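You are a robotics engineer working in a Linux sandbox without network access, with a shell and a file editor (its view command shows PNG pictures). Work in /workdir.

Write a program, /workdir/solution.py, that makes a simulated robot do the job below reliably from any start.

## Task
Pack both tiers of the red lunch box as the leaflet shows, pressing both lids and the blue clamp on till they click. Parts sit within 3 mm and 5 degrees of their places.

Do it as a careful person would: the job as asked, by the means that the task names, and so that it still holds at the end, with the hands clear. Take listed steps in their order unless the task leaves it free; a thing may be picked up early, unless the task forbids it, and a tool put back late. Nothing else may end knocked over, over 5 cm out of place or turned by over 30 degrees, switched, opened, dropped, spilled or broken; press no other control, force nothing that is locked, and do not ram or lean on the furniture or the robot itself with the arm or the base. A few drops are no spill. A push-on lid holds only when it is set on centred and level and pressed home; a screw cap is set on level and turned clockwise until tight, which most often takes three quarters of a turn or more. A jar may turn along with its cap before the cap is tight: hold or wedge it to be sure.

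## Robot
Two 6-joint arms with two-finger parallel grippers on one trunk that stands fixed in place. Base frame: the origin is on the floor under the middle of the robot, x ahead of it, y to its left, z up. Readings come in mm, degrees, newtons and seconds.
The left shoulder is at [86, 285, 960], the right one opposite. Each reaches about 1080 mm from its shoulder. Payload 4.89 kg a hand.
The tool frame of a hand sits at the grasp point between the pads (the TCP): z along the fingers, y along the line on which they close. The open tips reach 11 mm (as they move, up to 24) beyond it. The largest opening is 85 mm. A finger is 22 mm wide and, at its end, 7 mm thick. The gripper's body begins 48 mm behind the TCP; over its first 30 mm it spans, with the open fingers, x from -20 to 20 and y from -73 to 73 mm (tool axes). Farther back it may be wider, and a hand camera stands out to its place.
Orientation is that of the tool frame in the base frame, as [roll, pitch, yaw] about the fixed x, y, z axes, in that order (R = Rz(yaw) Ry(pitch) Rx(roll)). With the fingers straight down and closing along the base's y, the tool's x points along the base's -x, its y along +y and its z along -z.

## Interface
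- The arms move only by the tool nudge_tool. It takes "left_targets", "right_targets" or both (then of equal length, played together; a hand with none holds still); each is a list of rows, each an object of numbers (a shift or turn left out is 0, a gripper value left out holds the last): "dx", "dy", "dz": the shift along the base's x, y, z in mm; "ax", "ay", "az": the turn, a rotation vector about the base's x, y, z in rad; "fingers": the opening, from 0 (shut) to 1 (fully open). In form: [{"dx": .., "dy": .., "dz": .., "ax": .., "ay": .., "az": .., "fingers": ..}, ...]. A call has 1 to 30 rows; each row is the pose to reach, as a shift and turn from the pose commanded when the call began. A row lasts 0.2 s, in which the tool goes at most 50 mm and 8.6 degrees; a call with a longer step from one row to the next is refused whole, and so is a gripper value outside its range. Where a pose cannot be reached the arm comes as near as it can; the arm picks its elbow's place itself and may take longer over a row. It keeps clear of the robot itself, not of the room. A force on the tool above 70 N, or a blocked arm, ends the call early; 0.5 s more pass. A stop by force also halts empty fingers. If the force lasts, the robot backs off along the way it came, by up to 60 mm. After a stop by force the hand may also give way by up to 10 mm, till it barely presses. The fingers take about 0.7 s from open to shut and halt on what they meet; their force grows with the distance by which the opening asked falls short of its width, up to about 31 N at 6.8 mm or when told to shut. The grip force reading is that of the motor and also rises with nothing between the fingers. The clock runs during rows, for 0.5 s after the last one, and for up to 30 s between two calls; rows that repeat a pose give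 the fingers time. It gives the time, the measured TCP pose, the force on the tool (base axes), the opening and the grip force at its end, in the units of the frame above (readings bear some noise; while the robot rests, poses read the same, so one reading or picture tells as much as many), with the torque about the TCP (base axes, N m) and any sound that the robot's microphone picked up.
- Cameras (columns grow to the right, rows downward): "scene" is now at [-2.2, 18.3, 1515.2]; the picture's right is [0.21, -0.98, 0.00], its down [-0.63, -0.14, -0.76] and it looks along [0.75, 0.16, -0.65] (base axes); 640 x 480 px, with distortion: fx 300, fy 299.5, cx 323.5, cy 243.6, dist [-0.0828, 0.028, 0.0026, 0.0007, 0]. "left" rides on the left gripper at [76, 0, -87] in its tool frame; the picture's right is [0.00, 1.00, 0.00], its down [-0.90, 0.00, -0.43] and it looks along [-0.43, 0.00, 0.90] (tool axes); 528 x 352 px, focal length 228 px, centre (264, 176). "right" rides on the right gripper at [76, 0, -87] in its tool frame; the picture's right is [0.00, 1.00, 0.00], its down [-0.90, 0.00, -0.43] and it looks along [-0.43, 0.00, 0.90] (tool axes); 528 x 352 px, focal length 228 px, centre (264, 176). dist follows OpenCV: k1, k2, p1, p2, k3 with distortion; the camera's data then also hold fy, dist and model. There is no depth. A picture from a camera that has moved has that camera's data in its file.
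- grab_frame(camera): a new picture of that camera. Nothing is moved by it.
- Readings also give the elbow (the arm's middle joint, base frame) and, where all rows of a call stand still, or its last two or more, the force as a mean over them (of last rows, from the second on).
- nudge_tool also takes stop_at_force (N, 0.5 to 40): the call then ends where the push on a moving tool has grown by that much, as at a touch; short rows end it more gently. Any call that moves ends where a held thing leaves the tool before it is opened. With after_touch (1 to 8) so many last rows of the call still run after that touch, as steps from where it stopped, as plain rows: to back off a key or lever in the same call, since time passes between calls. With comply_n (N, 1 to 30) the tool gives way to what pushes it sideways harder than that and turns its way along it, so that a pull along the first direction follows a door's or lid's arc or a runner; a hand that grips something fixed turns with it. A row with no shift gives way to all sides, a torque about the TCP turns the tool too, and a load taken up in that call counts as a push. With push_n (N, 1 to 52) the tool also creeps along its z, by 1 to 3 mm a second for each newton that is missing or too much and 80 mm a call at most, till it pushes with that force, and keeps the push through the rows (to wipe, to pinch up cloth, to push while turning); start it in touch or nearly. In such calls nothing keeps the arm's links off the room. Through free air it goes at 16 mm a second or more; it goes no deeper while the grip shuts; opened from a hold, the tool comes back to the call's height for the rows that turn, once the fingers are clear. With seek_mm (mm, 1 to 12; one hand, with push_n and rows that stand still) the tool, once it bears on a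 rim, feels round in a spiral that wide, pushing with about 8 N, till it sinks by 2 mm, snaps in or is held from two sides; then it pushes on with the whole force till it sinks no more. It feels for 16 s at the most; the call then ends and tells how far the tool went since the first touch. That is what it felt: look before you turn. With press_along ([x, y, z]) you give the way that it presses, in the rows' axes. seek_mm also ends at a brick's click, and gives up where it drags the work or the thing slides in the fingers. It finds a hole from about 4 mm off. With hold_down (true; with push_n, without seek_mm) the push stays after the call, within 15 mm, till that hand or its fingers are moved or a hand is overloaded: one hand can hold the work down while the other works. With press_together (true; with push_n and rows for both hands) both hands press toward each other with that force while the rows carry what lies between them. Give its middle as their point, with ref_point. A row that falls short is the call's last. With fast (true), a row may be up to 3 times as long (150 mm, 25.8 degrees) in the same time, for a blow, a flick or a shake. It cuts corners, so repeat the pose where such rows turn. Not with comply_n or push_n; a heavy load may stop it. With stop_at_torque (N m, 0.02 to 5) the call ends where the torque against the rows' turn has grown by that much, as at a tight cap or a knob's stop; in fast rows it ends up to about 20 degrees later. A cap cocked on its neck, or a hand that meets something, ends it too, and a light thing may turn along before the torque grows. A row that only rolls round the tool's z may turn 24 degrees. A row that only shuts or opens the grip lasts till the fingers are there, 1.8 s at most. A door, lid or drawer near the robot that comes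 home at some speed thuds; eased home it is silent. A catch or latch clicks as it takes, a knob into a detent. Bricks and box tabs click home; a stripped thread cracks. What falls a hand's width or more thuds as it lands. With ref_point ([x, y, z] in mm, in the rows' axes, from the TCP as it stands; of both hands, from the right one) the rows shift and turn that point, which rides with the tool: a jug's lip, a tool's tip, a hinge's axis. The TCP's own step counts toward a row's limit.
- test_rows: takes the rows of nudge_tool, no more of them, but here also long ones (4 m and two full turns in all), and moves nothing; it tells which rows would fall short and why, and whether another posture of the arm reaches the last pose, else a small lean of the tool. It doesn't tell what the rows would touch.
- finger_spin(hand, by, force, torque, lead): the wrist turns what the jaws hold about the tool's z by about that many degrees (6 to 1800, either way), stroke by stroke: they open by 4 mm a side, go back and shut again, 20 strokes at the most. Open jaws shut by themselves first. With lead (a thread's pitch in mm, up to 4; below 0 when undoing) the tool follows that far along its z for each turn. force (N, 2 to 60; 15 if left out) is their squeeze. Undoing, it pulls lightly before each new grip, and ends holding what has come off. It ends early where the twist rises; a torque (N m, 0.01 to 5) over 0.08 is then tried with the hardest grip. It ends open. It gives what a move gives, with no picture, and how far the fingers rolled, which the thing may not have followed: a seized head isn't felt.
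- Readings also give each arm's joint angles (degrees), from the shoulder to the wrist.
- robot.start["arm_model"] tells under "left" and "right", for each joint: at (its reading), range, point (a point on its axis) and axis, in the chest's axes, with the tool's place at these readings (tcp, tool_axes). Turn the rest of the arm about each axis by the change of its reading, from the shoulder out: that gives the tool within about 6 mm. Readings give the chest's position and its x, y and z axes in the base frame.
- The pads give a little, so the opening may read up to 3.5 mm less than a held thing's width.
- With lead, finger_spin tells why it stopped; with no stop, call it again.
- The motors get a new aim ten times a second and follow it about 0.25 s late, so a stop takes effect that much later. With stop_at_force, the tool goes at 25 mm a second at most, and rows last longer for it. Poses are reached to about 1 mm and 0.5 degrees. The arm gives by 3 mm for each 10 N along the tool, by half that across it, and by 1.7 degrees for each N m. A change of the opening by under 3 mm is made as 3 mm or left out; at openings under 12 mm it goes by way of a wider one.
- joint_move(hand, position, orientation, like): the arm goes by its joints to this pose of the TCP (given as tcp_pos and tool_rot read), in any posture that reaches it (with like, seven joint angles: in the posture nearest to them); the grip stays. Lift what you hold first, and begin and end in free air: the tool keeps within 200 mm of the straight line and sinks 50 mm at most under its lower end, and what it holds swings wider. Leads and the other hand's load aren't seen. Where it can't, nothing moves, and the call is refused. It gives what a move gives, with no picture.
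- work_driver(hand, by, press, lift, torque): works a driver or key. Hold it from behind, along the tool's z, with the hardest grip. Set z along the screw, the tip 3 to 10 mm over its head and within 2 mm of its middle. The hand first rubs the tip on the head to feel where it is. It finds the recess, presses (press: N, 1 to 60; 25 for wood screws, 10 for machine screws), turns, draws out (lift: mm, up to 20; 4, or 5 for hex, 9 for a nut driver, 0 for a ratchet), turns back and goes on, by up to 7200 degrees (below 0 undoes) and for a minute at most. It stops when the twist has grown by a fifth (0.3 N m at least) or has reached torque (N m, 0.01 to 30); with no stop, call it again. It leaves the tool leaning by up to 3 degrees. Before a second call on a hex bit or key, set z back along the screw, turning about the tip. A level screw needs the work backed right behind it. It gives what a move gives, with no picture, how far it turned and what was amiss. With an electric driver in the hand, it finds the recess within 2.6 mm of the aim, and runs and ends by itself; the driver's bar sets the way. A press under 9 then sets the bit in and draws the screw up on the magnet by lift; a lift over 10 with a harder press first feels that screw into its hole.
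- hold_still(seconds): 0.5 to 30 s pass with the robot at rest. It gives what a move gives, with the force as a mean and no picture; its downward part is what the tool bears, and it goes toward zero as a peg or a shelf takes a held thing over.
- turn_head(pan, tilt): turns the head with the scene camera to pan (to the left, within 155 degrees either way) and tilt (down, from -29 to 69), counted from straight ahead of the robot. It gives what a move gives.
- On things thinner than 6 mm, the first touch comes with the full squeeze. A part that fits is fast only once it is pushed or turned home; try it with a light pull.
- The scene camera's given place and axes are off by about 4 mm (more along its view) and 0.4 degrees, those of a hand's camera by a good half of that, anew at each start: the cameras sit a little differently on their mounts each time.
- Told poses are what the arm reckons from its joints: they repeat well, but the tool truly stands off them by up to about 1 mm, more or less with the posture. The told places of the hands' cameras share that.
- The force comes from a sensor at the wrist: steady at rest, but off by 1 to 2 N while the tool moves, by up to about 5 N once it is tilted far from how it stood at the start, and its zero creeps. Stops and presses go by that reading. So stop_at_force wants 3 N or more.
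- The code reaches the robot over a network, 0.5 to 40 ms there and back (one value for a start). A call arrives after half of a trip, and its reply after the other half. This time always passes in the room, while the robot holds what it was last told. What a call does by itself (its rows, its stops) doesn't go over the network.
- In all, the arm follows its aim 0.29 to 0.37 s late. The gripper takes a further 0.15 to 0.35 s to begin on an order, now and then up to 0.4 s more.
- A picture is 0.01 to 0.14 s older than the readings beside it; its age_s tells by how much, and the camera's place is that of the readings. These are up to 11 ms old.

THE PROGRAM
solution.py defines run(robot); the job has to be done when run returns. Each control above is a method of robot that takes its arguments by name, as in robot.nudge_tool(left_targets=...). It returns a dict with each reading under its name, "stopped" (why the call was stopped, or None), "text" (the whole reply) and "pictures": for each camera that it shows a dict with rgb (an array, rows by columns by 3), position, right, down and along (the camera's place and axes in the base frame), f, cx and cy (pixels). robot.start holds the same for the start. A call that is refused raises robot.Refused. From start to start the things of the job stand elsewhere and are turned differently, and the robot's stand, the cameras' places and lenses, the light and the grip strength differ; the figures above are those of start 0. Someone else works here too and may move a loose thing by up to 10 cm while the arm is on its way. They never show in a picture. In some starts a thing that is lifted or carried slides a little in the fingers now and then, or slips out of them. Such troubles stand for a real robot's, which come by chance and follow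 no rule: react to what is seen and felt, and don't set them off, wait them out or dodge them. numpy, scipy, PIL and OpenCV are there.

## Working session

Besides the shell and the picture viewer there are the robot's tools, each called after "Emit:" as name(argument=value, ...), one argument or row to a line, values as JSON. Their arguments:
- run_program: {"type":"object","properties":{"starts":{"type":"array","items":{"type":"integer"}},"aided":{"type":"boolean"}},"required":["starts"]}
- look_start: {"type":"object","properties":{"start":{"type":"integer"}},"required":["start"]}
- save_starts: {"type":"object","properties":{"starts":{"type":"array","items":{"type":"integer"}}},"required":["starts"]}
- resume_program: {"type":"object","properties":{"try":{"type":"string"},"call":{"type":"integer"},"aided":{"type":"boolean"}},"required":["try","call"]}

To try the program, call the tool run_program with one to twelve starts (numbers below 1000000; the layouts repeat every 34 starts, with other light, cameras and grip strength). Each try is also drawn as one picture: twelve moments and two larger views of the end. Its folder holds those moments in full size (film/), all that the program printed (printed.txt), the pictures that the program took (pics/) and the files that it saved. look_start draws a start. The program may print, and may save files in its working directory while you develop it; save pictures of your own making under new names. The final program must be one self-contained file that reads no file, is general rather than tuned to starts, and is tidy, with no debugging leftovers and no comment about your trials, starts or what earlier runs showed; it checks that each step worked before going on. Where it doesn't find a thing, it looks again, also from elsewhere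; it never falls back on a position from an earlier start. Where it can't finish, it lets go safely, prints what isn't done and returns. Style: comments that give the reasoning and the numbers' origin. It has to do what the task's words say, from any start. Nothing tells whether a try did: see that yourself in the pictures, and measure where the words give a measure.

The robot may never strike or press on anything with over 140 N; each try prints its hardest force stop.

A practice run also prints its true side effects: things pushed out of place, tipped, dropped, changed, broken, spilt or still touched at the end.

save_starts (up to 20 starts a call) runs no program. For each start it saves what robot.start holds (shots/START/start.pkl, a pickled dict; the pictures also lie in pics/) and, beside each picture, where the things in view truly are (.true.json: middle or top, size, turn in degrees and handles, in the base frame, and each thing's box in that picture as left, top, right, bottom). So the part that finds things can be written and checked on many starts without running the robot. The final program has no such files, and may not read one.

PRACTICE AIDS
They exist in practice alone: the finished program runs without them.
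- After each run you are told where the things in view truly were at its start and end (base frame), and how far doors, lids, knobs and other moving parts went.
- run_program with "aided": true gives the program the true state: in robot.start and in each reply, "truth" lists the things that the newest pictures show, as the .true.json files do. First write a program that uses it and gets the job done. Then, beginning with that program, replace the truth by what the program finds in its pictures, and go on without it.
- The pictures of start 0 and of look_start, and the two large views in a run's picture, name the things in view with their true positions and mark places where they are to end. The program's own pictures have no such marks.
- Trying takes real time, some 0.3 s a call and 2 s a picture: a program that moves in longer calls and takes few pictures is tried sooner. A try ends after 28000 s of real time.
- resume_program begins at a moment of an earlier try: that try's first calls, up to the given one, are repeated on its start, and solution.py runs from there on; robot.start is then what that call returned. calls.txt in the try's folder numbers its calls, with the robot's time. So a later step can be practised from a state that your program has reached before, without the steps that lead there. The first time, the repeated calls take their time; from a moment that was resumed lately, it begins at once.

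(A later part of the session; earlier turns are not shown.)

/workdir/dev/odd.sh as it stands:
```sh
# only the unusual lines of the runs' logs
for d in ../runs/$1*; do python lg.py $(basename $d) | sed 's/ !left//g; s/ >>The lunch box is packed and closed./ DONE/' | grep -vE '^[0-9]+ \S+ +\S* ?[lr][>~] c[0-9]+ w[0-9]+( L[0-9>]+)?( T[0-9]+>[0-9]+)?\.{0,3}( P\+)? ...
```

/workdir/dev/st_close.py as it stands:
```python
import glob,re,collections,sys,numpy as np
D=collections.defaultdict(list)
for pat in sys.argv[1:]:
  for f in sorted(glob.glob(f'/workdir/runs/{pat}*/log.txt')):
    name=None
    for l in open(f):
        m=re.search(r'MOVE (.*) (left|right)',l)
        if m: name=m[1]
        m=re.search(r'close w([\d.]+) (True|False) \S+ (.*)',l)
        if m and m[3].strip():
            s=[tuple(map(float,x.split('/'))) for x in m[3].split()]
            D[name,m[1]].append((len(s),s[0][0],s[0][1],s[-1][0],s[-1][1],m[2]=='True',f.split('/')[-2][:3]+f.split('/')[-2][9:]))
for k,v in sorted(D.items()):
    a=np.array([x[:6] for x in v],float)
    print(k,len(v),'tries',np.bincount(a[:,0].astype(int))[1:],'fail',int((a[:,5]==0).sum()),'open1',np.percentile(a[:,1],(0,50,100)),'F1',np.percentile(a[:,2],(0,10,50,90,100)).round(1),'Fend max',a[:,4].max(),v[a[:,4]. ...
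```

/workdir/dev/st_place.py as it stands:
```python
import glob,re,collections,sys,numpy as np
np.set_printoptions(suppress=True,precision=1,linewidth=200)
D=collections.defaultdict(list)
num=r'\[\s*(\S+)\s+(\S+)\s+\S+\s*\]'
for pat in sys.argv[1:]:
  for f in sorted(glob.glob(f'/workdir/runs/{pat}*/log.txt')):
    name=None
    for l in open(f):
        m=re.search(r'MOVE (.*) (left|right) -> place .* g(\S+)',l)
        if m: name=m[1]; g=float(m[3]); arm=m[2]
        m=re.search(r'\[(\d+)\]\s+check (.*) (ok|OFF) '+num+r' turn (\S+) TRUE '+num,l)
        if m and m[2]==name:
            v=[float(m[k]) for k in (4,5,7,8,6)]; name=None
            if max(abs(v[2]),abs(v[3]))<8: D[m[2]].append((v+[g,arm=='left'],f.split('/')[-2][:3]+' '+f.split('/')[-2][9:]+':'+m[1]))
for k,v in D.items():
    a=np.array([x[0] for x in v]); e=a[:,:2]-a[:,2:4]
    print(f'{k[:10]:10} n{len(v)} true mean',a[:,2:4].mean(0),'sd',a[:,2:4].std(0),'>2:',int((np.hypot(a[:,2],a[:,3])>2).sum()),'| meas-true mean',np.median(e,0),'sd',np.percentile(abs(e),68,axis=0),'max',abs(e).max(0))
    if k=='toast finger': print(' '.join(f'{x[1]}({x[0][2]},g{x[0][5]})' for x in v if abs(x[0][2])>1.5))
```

Emit:
run_program(
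  starts=[111,112,113,114,115,116,117,119,137,120],
  aided=true,
)

```text
start 111: the program ran to its end; ended at 2066 s after 1085 calls; force stops 0; side effects: none; picture: runs/033_start111/film.png
truly, at the start (base frame, mm): lunch box middle [786.0, 86.0, 753.0], turned -152.0 degrees; box divider middle [618.0, 160.0, 747.0], turned 31.0 degrees; side dish tier middle [777.0, 267.0, 753.0], turned 6.0 degrees; rice roll middle [830.0, -226.0, 757.0], turned 161.0 degrees; rice roll middle [618.0, -62.0, 757.0], turned 113.0 degrees; rice roll middle [966.0, -59.0, 745.0], turned 75.0 degrees; sesame toast finger middle [685.0, -329.0, 752.0], turned 13.0 degrees; sesame toast finger middle [715.0, -139.0, 752.0], turned -149.0 degrees; salad cup middle [930.0, 187.0, 743.0], turned -165.0 degrees; stew cup middle [787.0, -139.0, 755.0], turned -79.0 degrees; omelette slice middle [607.0, 41.0, 742.0], turned -4.0 degrees; omelette slice middle [624.0, -304.0, 754.0], turned -37.0 degrees; small sausage middle [907.0, -336.0, 751.0], turned -104.0 degrees; small sausage middle [966.0, -135.0, 739.0], turned -56.0 degrees; cherry tomato middle [734.0, -395.0, 741.0], turned -43.0 degrees; cherry tomato middle [642.0, -376.0, 741.0], turned 39.0 degrees
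truly, at the end (base frame, mm): lunch box middle [787.0, 88.0, 753.0], turned -152.0 degrees; side dish tier middle [787.0, 88.0, 808.0], turned 28.0 degrees; sealing lid middle [787.0, 88.0, 781.0], turned -152.0 degrees; lunch box lid middle [787.0, 88.0, 836.0], turned 28.0 degrees; lid clamp middle [787.0, 88.0, 803.0], turned -152.0 degrees
[1084] >> The lunch box is packed and closed.

start 112: the program ran to its end; ended at 2948 s after 1758 calls; force stops 0; side effects: none; picture: runs/033_start112/film.png
truly, at the start (base frame, mm): lunch box middle [775.0, 219.0, 753.0], turned -89.0 degrees; box divider middle [938.0, 173.0, 747.0], turned -107.0 degrees; side dish tier middle [831.0, 389.0, 753.0], turned 1.0 degrees; rice roll middle [963.0, 53.0, 745.0], turned 102.0 degrees; rice roll middle [650.0, -303.0, 745.0], turned -84.0 degrees; rice roll middle [700.0, -112.0, 757.0], turned 156.0 degrees; sesame toast finger middle [663.0, 83.0, 752.0], turned 73.0 degrees; sesame toast finger middle [918.0, -113.0, 747.0], turned -72.0 degrees; salad cup middle [602.0, 179.0, 743.0], turned 101.0 degrees; stew cup middle [782.0, -39.0, 755.0], turned -115.0 degrees; omelette slice middle [634.0, 258.0, 742.0], turned 177.0 degrees; omelette slice middle [775.0, 80.0, 754.0], turned 168.0 degrees; small sausage middle [681.0, 167.0, 739.0], turned 104.0 degrees; small sausage middle [861.0, -260.0, 739.0], turned 136.0 degrees; cherry tomato middle [583.0, 105.0, 741.0], turned -114.0 degrees; cherry tomato middle [885.0, -179.0, 753.0], turned -6.0 degrees
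truly, at the end (base frame, mm): lunch box middle [781.0, 217.0, 753.0], turned -94.0 degrees; side dish tier middle [782.0, 217.0, 808.0], turned -94.0 degrees; sealing lid middle [781.0, 217.0, 781.0], turned -94.0 degrees; lunch box lid middle [782.0, 217.0, 836.0], turned -94.0 degrees; lid clamp middle [781.0, 217.0, 803.0], turned -94.0 degrees
[1757] >> The lunch box is packed and closed.

start 113: the program ran to its end; ended at 2114 s after 1064 calls; force stops 0; side effects: none; picture: runs/033_start113/film.png
truly, at the start (base frame, mm): lunch box middle [790.0, 123.0, 753.0], turned 179.0 degrees; box divider middle [636.0, 271.0, 747.0], turned 95.0 degrees; side dish tier middle [804.0, 346.0, 753.0], turned 2.0 degrees; rice roll middle [627.0, -152.0, 757.0], turned -143.0 degrees; rice roll middle [844.0, -174.0, 757.0], turned 147.0 degrees; rice roll middle [620.0, 41.0, 750.0], turned -168.0 degrees; sesame toast finger middle [915.0, -122.0, 752.0], turned -153.0 degrees; sesame toast finger middle [835.0, -345.0, 740.0], turned 41.0 degrees; salad cup middle [925.0, 132.0, 743.0], turned -163.0 degrees; stew cup middle [857.0, -38.0, 755.0], turned 96.0 degrees; omelette slice middle [593.0, 121.0, 742.0], turned 30.0 degrees; omelette slice middle [651.0, -253.0, 754.0], turned 108.0 degrees; small sausage middle [933.0, 30.0, 739.0], turned -98.0 degrees; small sausage middle [604.0, 206.0, 739.0], turned -49.0 degrees; cherry tomato middle [713.0, -328.0, 741.0], turned 146.0 degrees; cherry tomato middle [622.0, -351.0, 741.0], turned 16.0 degrees
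truly, at the end (base frame, mm): lunch box middle [790.0, 123.0, 753.0], turned 179.0 degrees; side dish tier middle [790.0, 123.0, 808.0], turned -1.0 degrees; sealing lid middle [790.0, 123.0, 781.0], turned 179.0 degrees; lunch box lid middle [790.0, 123.0, 836.0], turned -1.0 degrees; lid clamp middle [790.0, 123.0, 803.0], turned 0.0 degrees
[1063] >> The lunch box is packed and closed.

start 114: the program ran to its end; ended at 2456 s after 1287 calls; force stops 0; side effects: none; picture: runs/033_start114/film.png
truly, at the start (base frame, mm): lunch box middle [907.0, 82.0, 753.0], turned -1.0 degrees; box divider middle [627.0, 255.0, 747.0], turned 127.0 degrees; side dish tier middle [799.0, 245.0, 753.0], turned -15.0 degrees; rice roll middle [918.0, -279.0, 757.0], turned 4.0 degrees; rice roll middle [706.0, -319.0, 757.0], turned -20.0 degrees; rice roll middle [661.0, 20.0, 745.0], turned -32.0 degrees; sesame toast finger middle [633.0, -272.0, 752.0], turned -99.0 degrees; sesame toast finger middle [627.0, -391.0, 740.0], turned -113.0 degrees; salad cup middle [648.0, -63.0, 755.0], turned 73.0 degrees; stew cup middle [890.0, -118.0, 755.0], turned -152.0 degrees; omelette slice middle [758.0, -387.0, 742.0], turned -94.0 degrees; omelette slice middle [685.0, 132.0, 742.0], turned 7.0 degrees; small sausage middle [957.0, -181.0, 739.0], turned -174.0 degrees; small sausage middle [744.0, -77.0, 751.0], turned 125.0 degrees; cherry tomato middle [769.0, 3.0, 741.0], turned -93.0 degrees; cherry tomato middle [831.0, -12.0, 741.0], turned -114.0 degrees
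truly, at the end (base frame, mm): lunch box middle [819.0, 91.0, 753.0], turned -16.0 degrees; side dish tier middle [820.0, 91.0, 808.0], turned -17.0 degrees; sealing lid middle [819.0, 91.0, 781.0], turned 164.0 degrees; lunch box lid middle [820.0, 91.0, 836.0], turned -17.0 degrees; lid clamp middle [819.0, 91.0, 803.0], turned 163.0 degrees
[1286] >> The lunch box is packed and closed.

start 115: the program ran to its end; ended at 2391 s after 1284 calls; force stops 0; side effects: none; picture: runs/033_start115/film.png
truly, at the start (base frame, mm): lunch box middle [769.0, 115.0, 753.0], turned -82.0 degrees; box divider middle [644.0, 154.0, 747.0], turned 175.0 degrees; side dish tier middle [818.0, 294.0, 753.0], turned 0.0 degrees; rice roll middle [620.0, -204.0, 757.0], turned 70.0 degrees; rice roll middle [656.0, 12.0, 745.0], turned -46.0 degrees; rice roll middle [596.0, -273.0, 746.0], turned 7.0 degrees; sesame toast finger middle [790.0, -240.0, 752.0], turned -148.0 degrees; sesame toast finger middle [605.0, -365.0, 745.0], turned -83.0 degrees; salad cup middle [944.0, -254.0, 749.0], turned -145.0 degrees; stew cup middle [845.0, -330.0, 755.0], turned -42.0 degrees; omelette slice middle [705.0, -241.0, 754.0], turned 163.0 degrees; omelette slice middle [968.0, -89.0, 742.0], turned -108.0 degrees; small sausage middle [842.0, -198.0, 751.0], turned 84.0 degrees; small sausage middle [948.0, -177.0, 739.0], turned -70.0 degrees; cherry tomato middle [700.0, -170.0, 753.0], turned -38.0 degrees; cherry tomato middle [691.0, -388.0, 741.0], turned 63.0 degrees
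truly, at the end (base frame, mm): lunch box middle [768.0, 114.0, 753.0], turned -82.0 degrees; side dish tier middle [768.0, 114.0, 808.0], turned -83.0 degrees; sealing lid middle [768.0, 114.0, 781.0], turned 97.0 degrees; lunch box lid middle [768.0, 114.0, 836.0], turned -83.0 degrees; lid clamp middle [768.0, 114.0, 803.0], turned -83.0 degrees
[1283] >> The lunch box is packed and closed.

start 116: the program ran to its end; ended at 2179 s after 1165 calls; force stops 0; side effects: none; picture: runs/033_start116/film.png
truly, at the start (base frame, mm): lunch box middle [796.0, -106.0, 753.0], turned -95.0 degrees; box divider middle [683.0, -69.0, 747.0], turned 153.0 degrees; side dish tier middle [761.0, 112.0, 753.0], turned 9.0 degrees; rice roll middle [675.0, -218.0, 750.0], turned 19.0 degrees; rice roll middle [863.0, -248.0, 757.0], turned 176.0 degrees; rice roll middle [615.0, -602.0, 745.0], turned 159.0 degrees; sesame toast finger middle [613.0, -343.0, 752.0], turned 110.0 degrees; sesame toast finger middle [903.0, -537.0, 752.0], turned -55.0 degrees; salad cup middle [574.0, -253.0, 743.0], turned 158.0 degrees; stew cup middle [659.0, -467.0, 755.0], turned -78.0 degrees; omelette slice middle [915.0, -141.0, 742.0], turned -163.0 degrees; omelette slice middle [588.0, -453.0, 742.0], turned -127.0 degrees; small sausage middle [986.0, -146.0, 739.0], turned -90.0 degrees; small sausage middle [854.0, -483.0, 751.0], turned 131.0 degrees; cherry tomato middle [803.0, -460.0, 753.0], turned 103.0 degrees; cherry tomato middle [780.0, -371.0, 753.0], turned 149.0 degrees
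truly, at the end (base frame, mm): lunch box middle [775.0, -53.0, 753.0], turned -96.0 degrees; side dish tier middle [775.0, -53.0, 808.0], turned 84.0 degrees; sealing lid middle [775.0, -53.0, 781.0], turned -96.0 degrees; lunch box lid middle [775.0, -53.0, 836.0], turned 84.0 degrees; lid clamp middle [775.0, -53.0, 803.0], turned 84.0 degrees
[1163] >> The lunch box is packed and closed.

start 117: the program ran to its end; ended at 2155 s after 1169 calls; force stops 0; side effects: none; picture: runs/033_start117/film.png
truly, at the start (base frame, mm): lunch box middle [890.0, 227.0, 753.0], turned -171.0 degrees; box divider middle [719.0, 231.0, 747.0], turned -63.0 degrees; side dish tier middle [719.0, 372.0, 753.0], turned 176.0 degrees; rice roll middle [861.0, 65.0, 757.0], turned -155.0 degrees; rice roll middle [693.0, -145.0, 757.0], turned 39.0 degrees; rice roll middle [749.0, -284.0, 745.0], turned -167.0 degrees; sesame toast finger middle [600.0, -98.0, 747.0], turned 39.0 degrees; sesame toast finger middle [822.0, -132.0, 752.0], turned -110.0 degrees; salad cup middle [968.0, -99.0, 743.0], turned 65.0 degrees; stew cup middle [907.0, -198.0, 755.0], turned -117.0 degrees; omelette slice middle [734.0, 61.0, 754.0], turned 144.0 degrees; omelette slice middle [592.0, 252.0, 742.0], turned 73.0 degrees; small sausage middle [901.0, -24.0, 751.0], turned 165.0 degrees; small sausage middle [803.0, -61.0, 751.0], turned 137.0 degrees; cherry tomato middle [965.0, 36.0, 741.0], turned -158.0 degrees; cherry tomato middle [586.0, -213.0, 741.0], turned 62.0 degrees
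truly, at the end (base frame, mm): lunch box middle [870.0, 216.0, 753.0], turned -111.0 degrees; side dish tier middle [870.0, 215.0, 808.0], turned -110.0 degrees; sealing lid middle [870.0, 216.0, 781.0], turned 69.0 degrees; lunch box lid middle [870.0, 215.0, 836.0], turned -111.0 degrees; lid clamp middle [870.0, 216.0, 803.0], turned -111.0 degrees
[1168] >> The lunch box is packed and closed.

start 119: the program ran to its end; ended at 2169 s after 1121 calls; force stops 0; side effects: none; picture: runs/033_start119/film.png
truly, at the start (base frame, mm): lunch box middle [777.0, 116.0, 753.0], turned -94.0 degrees; box divider middle [648.0, 129.0, 747.0], turned -88.0 degrees; side dish tier middle [800.0, 280.0, 753.0], turned 0.0 degrees; rice roll middle [803.0, -153.0, 757.0], turned -134.0 degrees; rice roll middle [635.0, 21.0, 745.0], turned -154.0 degrees; rice roll middle [667.0, -402.0, 745.0], turned 57.0 degrees; sesame toast finger middle [600.0, -173.0, 747.0], turned 84.0 degrees; sesame toast finger middle [886.0, -337.0, 752.0], turned 23.0 degrees; salad cup middle [935.0, -253.0, 751.0], turned -25.0 degrees; stew cup middle [604.0, -257.0, 750.0], turned 80.0 degrees; omelette slice middle [879.0, 56.0, 742.0], turned -88.0 degrees; omelette slice middle [836.0, -227.0, 754.0], turned -72.0 degrees; small sausage middle [690.0, -237.0, 751.0], turned 113.0 degrees; small sausage middle [968.0, -32.0, 739.0], turned -137.0 degrees; cherry tomato middle [713.0, -318.0, 753.0], turned 90.0 degrees; cherry tomato middle [798.0, -391.0, 741.0], turned -40.0 degrees
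truly, at the end (base frame, mm): lunch box middle [794.0, 90.0, 753.0], turned -95.0 degrees; side dish tier middle [794.0, 90.0, 808.0], turned -95.0 degrees; sealing lid middle [794.0, 90.0, 781.0], turned -95.0 degrees; lunch box lid middle [794.0, 90.0, 836.0], turned 85.0 degrees; lid clamp middle [794.0, 90.0, 803.0], turned 85.0 degrees
[1120] >> The lunch box is packed and closed.

start 137: the program ran to its end; ended at 1980 s after 1027 calls; force stops 0; side effects: none; picture: runs/033_start137/film.png
truly, at the start (base frame, mm): lunch box middle [776.0, 144.0, 753.0], turned -94.0 degrees; box divider middle [657.0, 274.0, 747.0], turned 19.0 degrees; side dish tier middle [801.0, 335.0, 753.0], turned -4.0 degrees; rice roll middle [653.0, 72.0, 745.0], turned -70.0 degrees; rice roll middle [843.0, -230.0, 757.0], turned -137.0 degrees; rice roll middle [680.0, -23.0, 757.0], turned -58.0 degrees; sesame toast finger middle [640.0, -354.0, 740.0], turned 114.0 degrees; sesame toast finger middle [719.0, -363.0, 740.0], turned -26.0 degrees; salad cup middle [719.0, -150.0, 755.0], turned -2.0 degrees; stew cup middle [812.0, 2.0, 755.0], turned -17.0 degrees; omelette slice middle [689.0, -238.0, 754.0], turned -42.0 degrees; omelette slice middle [968.0, 200.0, 742.0], turned 3.0 degrees; small sausage middle [919.0, 108.0, 739.0], turned 143.0 degrees; small sausage middle [831.0, -348.0, 739.0], turned 135.0 degrees; cherry tomato middle [868.0, 42.0, 741.0], turned 83.0 degrees; cherry tomato middle [680.0, -353.0, 741.0], turned 180.0 degrees
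truly, at the end (base frame, mm): lunch box middle [776.0, 145.0, 753.0], turned -93.0 degrees; side dish tier middle [776.0, 144.0, 808.0], turned 87.0 degrees; sealing lid middle [776.0, 145.0, 781.0], turned 87.0 degrees; lunch box lid middle [776.0, 144.0, 836.0], turned 87.0 degrees; lid clamp middle [776.0, 145.0, 803.0], turned -93.0 degrees
[1026] >> The lunch box is packed and closed.

start 120: the program ran to its end; ended at 2289 s after 1188 calls; force stops 0; side effects: none; picture: runs/033_start120/film.png
truly, at the start (base frame, mm): lunch box middle [774.0, 40.0, 753.0], turned -4.0 degrees; box divider middle [642.0, 145.0, 747.0], turned 99.0 degrees; side dish tier middle [858.0, 245.0, 753.0], turned 86.0 degrees; rice roll middle [851.0, -250.0, 757.0], turned -67.0 degrees; rice roll middle [613.0, -126.0, 757.0], turned -131.0 degrees; rice roll middle [616.0, 66.0, 745.0], turned 92.0 degrees; sesame toast finger middle [616.0, -21.0, 746.0], turned 14.0 degrees; sesame toast finger middle [684.0, -252.0, 752.0], turned -63.0 degrees; salad cup middle [903.0, -111.0, 755.0], turned 152.0 degrees; stew cup middle [927.0, -209.0, 750.0], turned 172.0 degrees; omelette slice middle [757.0, -222.0, 754.0], turned 152.0 degrees; omelette slice middle [914.0, 33.0, 742.0], turned -9.0 degrees; small sausage middle [891.0, -317.0, 751.0], turned 164.0 degrees; small sausage middle [672.0, -339.0, 751.0], turned -143.0 degrees; cherry tomato middle [750.0, -100.0, 753.0], turned -103.0 degrees; cherry tomato middle [934.0, -260.0, 741.0], turned -98.0 degrees
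truly, at the end (base frame, mm): lunch box middle [776.0, 39.0, 753.0], turned -5.0 degrees; side dish tier middle [776.0, 39.0, 808.0], turned -5.0 degrees; sealing lid middle [776.0, 39.0, 781.0], turned -5.0 degrees; lunch box lid middle [776.0, 39.0, 836.0], turned -5.0 degrees; lid clamp middle [776.0, 39.0, 803.0], turned -5.0 degrees
[1187] >> The lunch box is packed and closed.
```

```bash
cd /workdir/dev; bash odd.sh 033; python st_place.py 033; python st_close.py 033 | grep -E 'toast|tomato'
```

```text
== 033_start111
325 toast r> OFF toas[-2.3 -0.3 -0. ]t1.4 (0.8,0.5,t0)
360 toast l> C OFF toas[2.7 0.8 0. ]t0.3 (2.6,1.8,t0)
664 sausa r> L10>10 OFF saus[-0.2 -1.7 0. ]t0.5 (-0.6,-1.6,t0)
727 sausa r> OFF saus[-1.6 0.7 0. ]t0.5 (-1.9,0.8,t0)
971 tomat l> ok (-0.2,-1.2,t103)
1055 clamp l> P+ DONE
END 2065.7 
== 033_start112
414 white l>.... P-. P-. P-.. P-. P-. P-. P-. P-.. >>the white lid does not go in.
663 white l>...... P-. P-. P-. P-. P-. P-. P-. P-. >>the white lid does not go in.
1023 stew  l> OFF stew[-0.9 1.4 0. ]t0.0 (-0.1,0.1,t0)
1222 sausa l> ok (-0.5,-0.9,t108)
1299 brocc l> OFF broc[ 1.9 -0.7 0. ]t0.0
1439 tomat l> stop 23.1 above; F [ 0.8 0.6 -1.4] T [ 53.6 -94.1 19.4] >>the tomato met something on its way down.
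1582 tomat l> L12>0 T12>0 OFF toma[-1.9 1.8 -0.1]t0.0 (-2.7,1.6,t0)
1730 clamp l> P+ DONE
END 2948.4 
== 033_start113
539 omele l> OFF omel[-0.1 -2. -0. ]t0.4 (0.8,-1.4,t0)
754 brocc l~ L2>60 T62>0 >>the broccoli has gone from under the hand.
769 brocc l~ L2>60 T62>0 >>the broccoli has gone from under the hand.
784 brocc r~ L2>60 T62>0 >>the broccoli has gone from under the hand.
799 brocc l~ L2>60 T62>0 >>the broccoli has gone from under the hand.
888 tomat r> ok (-0.2,2.,t0)
932 tomat l> L10>10 ok (0.4,2.,t0)
1018 clamp l~ L10>10 >>the clamp does not sit in the hand as it should.
1036 clamp l> P+ DONE
END 2114.5 
== 033_start114
272 toast l> OFF toas[11.2 0.5 1.7]t90.0 (11.2,0.6,t90)
456 toast r> L20>20 OFF toas[-2.1 -0.6 0. ]t0.3 (-2.8,-0.9,t0)
1069 tomat l> OFF toma[-1.4 0.9 -0.1]t0.0 (-1.,-0.5,t0)
1108 tomat l> OFF toma[-1.4 1.1 -0.1]t0.0 (-1.3,0.5,t0)
1156 tomat l> C ok (-1.,-0.5,t0) OFF sala[2.7 1.2 1.6]t1.1 (1.6,1.5,t0) ok (1.6,1.5,t0)
1259 clamp l> P+ DONE
END 2456.2 
== 033_start115
 >>the right hand met something that has been moved. >>the right hand met something that has been moved. stop 10.1 above; F [ 0.4 -0.2 -1. ] T [-30.1 -69.9 0.1] stop 9.6 
150 divid l> >>the left arm was stopped in row 12 (left hand): the held thing left the too >>The divider is not where it was; looking for it.
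181 divid l> L52>10 T55>0 >>the divider has gone from under the hand.
193 divid l~ L56>40 T92>0 close w2.1 False 0.0/19.4  >>the fingers missed the divider.
232 divid l> L10>10 >>the left arm was stopped in row 6 (left hand): the held thing left the tool >>The divider is not where it was; looking for it.
260 divid l> L20>20. P+ ok (-0.8,-0.5,t180)
352 rice  l> OFF rice[-1.7 0.5 0. ]t0.2 (-1.5,0.4,t0)
423 rice  l> L22>0 T22>0 >>the left arm was stopped in row 1 (left hand): the held thing left the tool
714 stew  r> ok (-0.5,2.,t0)
748 omele r> L20>20 OFF omel[-0.6 -1.7 -0. ]t0.7 (0.2,-1.2,t0)
850 sausa r> L10>10 stop 2.2 above; F [-0.4 2.1 -0.6] T [263.8 24. 4.2] ok (0.5,-0.4,t0)
887 sausa r> L10>10 ok (-0.4,-1.,t108)
1256 clamp l> P+ DONE
END 2390.7 
== 033_start116
68 lunch l~ stop 19.8 above; F [ 0.5 -0.4 -0.9] T [-56.9 -64.6 -9.5] >>the fingers met something beside the lunch box.
475 salad l> L22>10 T32>0 OFF sala[-4.8 19.8 0. ]t0.0 (-5.7,14.4,t80) >>the salad cup cannot be gripped. OFF sala[-10.1 17.8 0. ]t0.0 (-5.7,14.4,t80)
513 salad r> close w45.0 False 47.6/0.0 41.5/0.1 41.5/0.1 41.5/0.1 40.3/0.3 40.3/0. >>the fingers missed the salad cup. OFF sala[-3.8 10.2 5.1]t14.4 (-6.2,10.3,t80)
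575 salad r> L4>10 T14>0 stop 8.2 above; F [-0.3 0.1 -1.8] T [ 11.4 48.6 -22.4] >>the salad cup met something on its way down. stop 7.7 above; F [ 0.2 -0.8 -0.7] T [-119.
615 salad l~ L48>40 T88>0 stop 4.1 above; F [-0.1 0.1 -1.8] T [ 19.3 90.1 -22.7]
1136 clamp l> L20>20 P+ DONE
END 2179.0 
== 033_start117
1141 clamp l> P+ DONE
END 2154.8 
== 033_start119
244 rice  r> OFF rice[1.5 0.6 0. ]t0.7 (0.6,0.4,t0)
319 toast r> ok (2.4,0.1,t0)
493 salad r> L7>30 T30>0 OFF sala[ 1.9 -1.2 -0. ]t0.0 (2.1,-0.9,t0)
554 stew  l> L18>10 T28>0 OFF stew[-0.3 -2.2 0. ]t0.0 (-1.,-1.,t0)
1093 clamp l> L20>20 P+ DONE
END 2169.3 
== 033_start120
392 upper l> >>the left arm was stopped in row 1 (left hand): the held thing left the tool
522 omele l~ L10>10 >>the omelette slice has gone from under the hand.
534 omele l~ L10>10 >>the omelette slice has gone from under the hand.
546 omele l~ L10>10 >>the omelette slice has gone from under the hand.
558 omele l~ L10>10 >>the omelette slice has gone from under the hand.
601 omele l> ! thud  >>the omelette slice has slipped out of the hand. >>The omelette slice is not where it was; looking for it.
1122 clamp l~ L10>10 >>the clamp does not sit in the hand as it should.
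1140 clamp l> >>the clamp does not sit in the hand as it should.
1159 clamp l> L10>10 P+ DONE
END 2289.3 
== 033_start137
496 stew  l> OFF stew[-2. 0.5 0. ]t0.0 (-1.1,-1.,t0)
698 sausa r> OFF saus[-1.3 1.3 0. ]t0.8 (-0.2,1.1,t0)
924 tomat r> ok (-0.2,-1.2,t77)
999 clamp l> L20>20 P+ DONE
END 1979.9 
divider    n10 true mean [0.1 0.2] sd [0.3 0.5] >2: 0 | meas-true mean [ 0.  -0.2] sd [0.2 0.6] max [0.4 0.8]
rice roll  n32 true mean [-0.1  0. ] sd [0.6 0.6] >2: 0 | meas-true mean [0.2 0. ] sd [0.4 0.4] max [1.2 1. ]
toast fing n23 true mean [ 0. -0.] sd [1.5 0.8] >2: 3 | meas-true mean [0.1 0. ] sd [0.6 0.6] max [3.1 1. ]
033 111:317(1.7,g1.0) 033 111:387(2.6,g1.1) 033 114:499(-2.8,g2.1) 033 114:524(-1.8,g1.1) 033 115:552(1.6,g1.0) 033 119:360(2.4,g1.0) 033 120:297(-1.6,g1.0)
salad cup  n11 true mean [0.6 0.1] sd [1.  0.8] >2: 1 | meas-true mean [-0.2 -0.2] sd [0.4 0.4] max [0.7 1.3]
stew cup   n13 true mean [-0.4 -0.2] sd [0.8 0.9] >2: 2 | meas-true mean [-0.2  0.7] sd [0.7 1.3] max [0.9 2.1]
omelette s n22 true mean [ 0.2 -0.3] sd [0.7 0.7] >2: 0 | meas-true mean [-0.3 -0. ] sd [0.7 0.5] max [1.1 0.9]
sausage    n23 true mean [0.1 0. ] sd [0.8 0.8] >2: 2 | meas-true mean [-0.2  0.1] sd [0.5 0.4] max [1.2 1. ]
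tomato     n23 true mean [-0.3  0.3] sd [0.7 0.8] >2: 3 | meas-true mean [0.  0.2] sd [0.4 0.7] max [1.1 1.7]
broccoli   n1 true mean [ 0.3 -0.8] sd [0. 0.] >2: 0 | meas-true mean [-0.2 -0.1] sd [0.2 0.1] max [0.2 0.1]
('toast finger', '24.4') 2 tries [0 0 2] fail 0 open1 [22.8 22.8 22.8] F1 [0.  0.  0.1 0.2 0.2] Fend max 1.9 033137
('toast finger', '53.3') 27 tries [ 8  6 13] fail 0 open1 [51.5 52.  52.5] F1 [0.  0.1 0.4 0.8 1.7] Fend max 1.7 033111
('tomato', '24.6') 28 tries [ 4  6 10  7  1] fail 0 open1 [22.7 23.2 23.7] F1 [0.  0.1 0.1 0.8 0.9] Fend max 1.5 033117
```

```bash
cd /workdir/dev; python lg.py 033_start112 405 1000 | grep -v '!' | sed -E 's/(press from [0-9.-]+: \w+) .* (\S+ \S+)$/\1 .. \2/' | cut -c1-120 | awk 'NR<26 || NR>52' | head -60
```

```text
== 033_start112
[409] follow lunch box s0.71 moved [-0. 0.4 0. ] 0.10 err [ 0.3 -0.9 -0. ] yaw -0.3 tilt 0/0
[409] locate toast finger r15 True at [775.5 150.1 743.7] s0.69 moved 1.2 err [-0.5 -0.9 -0.3] yaw -0.4 tilt 0/0 ses 1.2
[409] check toast finger ok [-0.6 -0.6 0. ] turn 0.1 TRUE [-0.6 -0.2 -0. ] tilt 0
[414] locate white lid r15 True at [651.4 581.9 740.5] s0.71 moved 4.8 (no truth) 
[414] MOVE white lid left -> place c0.0 g0.0 w6 lean 0>0 tilt 0>0
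[421] close w6.0 True 6.0/23.8 
[430] in hand s0.50 shift [-0.2 -0.5 -0.2] turn [-0. 0.4 -0. ] opening 6.0 (no truth)
[430] follow lunch box s0.72 moved [ 0.6 -0.2 0. ] -0.21 err [ 0.9 -1.1 -0. ] yaw -0.5 tilt 0/0
[442] feel at [-0.5 0.1 0. ] above 4.2 lever [-69.7 -6.2] F 3.5 -> [ 0.7 0.2 -0.2]
[454] feel at [0.6 0.5 0. ] above 3.9 lever [-63.1 -24. ] F 3.4 -> [ 2. -0.5 0.1]
[466] feel at [ 1.8 -0.4 -0.3] above 4.0 lever [-81.3 7.6] F 3.8 -> [ 0.2 0.4 -1. ]
[478] feel at [ 0.5 0.8 -0.8] above 3.8 lever [-82.7 -11.9] F 4.8 -> [ 0.4 -0.2 1.1]
[497] press from 3.1: False .. -0.0/36N/0.1 0.2/0N/0.1
[497] feel at [ 0.9 -0.6 1.2] above 3.1 lever [0. 0.] F 0.0 -> [-1.9 -0.9 0.2]
[515] press from 0.3: False .. -0.2/38N/0.2 0.2/1N/0.1
[515] feel at [-1.4 -0.8 0.2] above 0.3 lever [0. 0.] F 0.0 -> [ 0.3 0.1 -2. ]
[533] press from 1.4: False .. 1.3/38N/0.1 1.2/-0N/0.1
[533] feel at [ 0.2 0.7 -2.2] above 1.4 lever [0. 0.] F 0.0 -> [-0.1 0.8 -4.4]
[545] feel at [-0.5 1. -4.6] above 3.8 lever [40.1 -3.8] F 6.6 -> [0.1 0.4 1.3]
[564] press from 3.1: False .. 2.7/40N/0.2 2.4/-1N/0.1
[564] feel at [0. 0.9 1.3] above 3.1 lever [0. 0.] F 0.0 -> [ 2.3 -0.4 0.2]
[582] press from 0.7: False .. -0.1/39N/0.3 -0.0/3N/0.3
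[582] feel at [ 2.3 -0.2 0.1] above 0.7 lever [0. 0.] F 0.0 -> [ 2.4 -0.1 3.1]
[601] press from 3.3: False .. 2.6/40N/0.1 2.8/1N/0.1
[843] press from 2.8: False .. 2.3/38N/0.1 2.3/0N/0.1
[843] feel at [-0.6 0.8 1.4] above 2.8 lever [0. 0.] F 0.0 -> [-0.6 0.1 -4.9]
[862] press from 2.8: False .. 2.2/40N/0.1 2.7/1N/0.1
[862] feel at [-0.2 -0.1 -4.7] above 2.8 lever [0. 0.] F 0.0 -> [ 2.2 0.8 -0.3]
[880] press from 0.8: False .. -0.4/36N/0.3 -0.0/1N/0.2
[880] feel at [ 2.4 1.2 -0.3] above 0.8 lever [0. 0.] F 0.0 -> [ 0.6 0.5 -2.2]
[899] press from 2.8: False .. -0.4/37N/0.3 0.2/2N/0.2
[899] feel at [ 0.5 0.3 -2.2] above 2.8 lever [0. 0.] F 0.0 -> [-3. -1.3 0.6]
[901] >> Trying again: the white lid does not go in.
[904] let go at bottom -0.0 F [-0.6 0.1 -0.8] opening 6.0>22.0
[913] locate white lid r15 True at [665.4 556.1 740.5] s0.90 moved 6.9 (no truth) 
[913] MOVE white lid left -> place c1.7 g0.0 w6 lean 0>0 tilt 0>0
[920] close w6.0 True 6.0/23.9 
[928] in hand s0.67 shift [ 0.6 -0.5 -0.1] turn [-0. 0.6 -0. ] opening 6.0 (no truth)
[928] follow lunch box s0.72 moved [ 1.4 0.1 -0. ] -2.27 err [ 0.1 -1. -0. ] yaw -0.2 tilt 0/0
[940] press from 0.3: True .. -1.0/17N/0.1 -1.0/3N/0.2
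[940] let go at bottom 39.5 F [-1.1 0.1 3. ] opening 6.0>22.0
[948] locate upper tier r15 True at [831.3 387.6 753. ] s0.77 moved 0.4 err [ 0.3 -1.4 0. ] yaw 0.2 tilt 0/0 
[948] MOVE upper tier left -> place c0.0 g0.0 w3 lean 0>0 tilt 0>0
[955] close w3.0 True 2.8/20.2 
[963] in hand s0.73 shift [ 0.3 -0.3 -0.5] turn [-0. -0.2 0.1] opening 2.8 err [-0.5 -1.4 0.6] yaw -0.1 tilt 0/0
[963] follow white lid s0.62 moved [ 0.3 -0. -0. ] 0.15 (no truth)
[973] press from 0.0: True .. -0.2/7N/0.1 -0.1/2N/0.2
[973] let go at bottom 54.4 F [-2. 0.3 2.1] opening 2.8>19.0
[981] follow white lid s0.39 moved [0. 0. 0.] 0.00 (no truth)
[981] locate upper tier r15 True at [779.3 217.5 808. ] s0.68 moved 0.7 err [ 0.3 -1.5 0. ] yaw -0.1 tilt 0/0 
[981] check upper tier ok [0.6 0.4 0. ] turn 0.3 
[987] locate salad cup r15 True at [602.6 177.3 743.5] s0.67 moved 2.5 err [ 0.6 -1.7 0.5] yaw 0.0 tilt 0/0 
[987] MOVE salad cup left -> place c0.0 g0.0 w45 lean 0>0 tilt 0>0
[998] close w45.0 True 45.2/19.3 45.2/19.5
```

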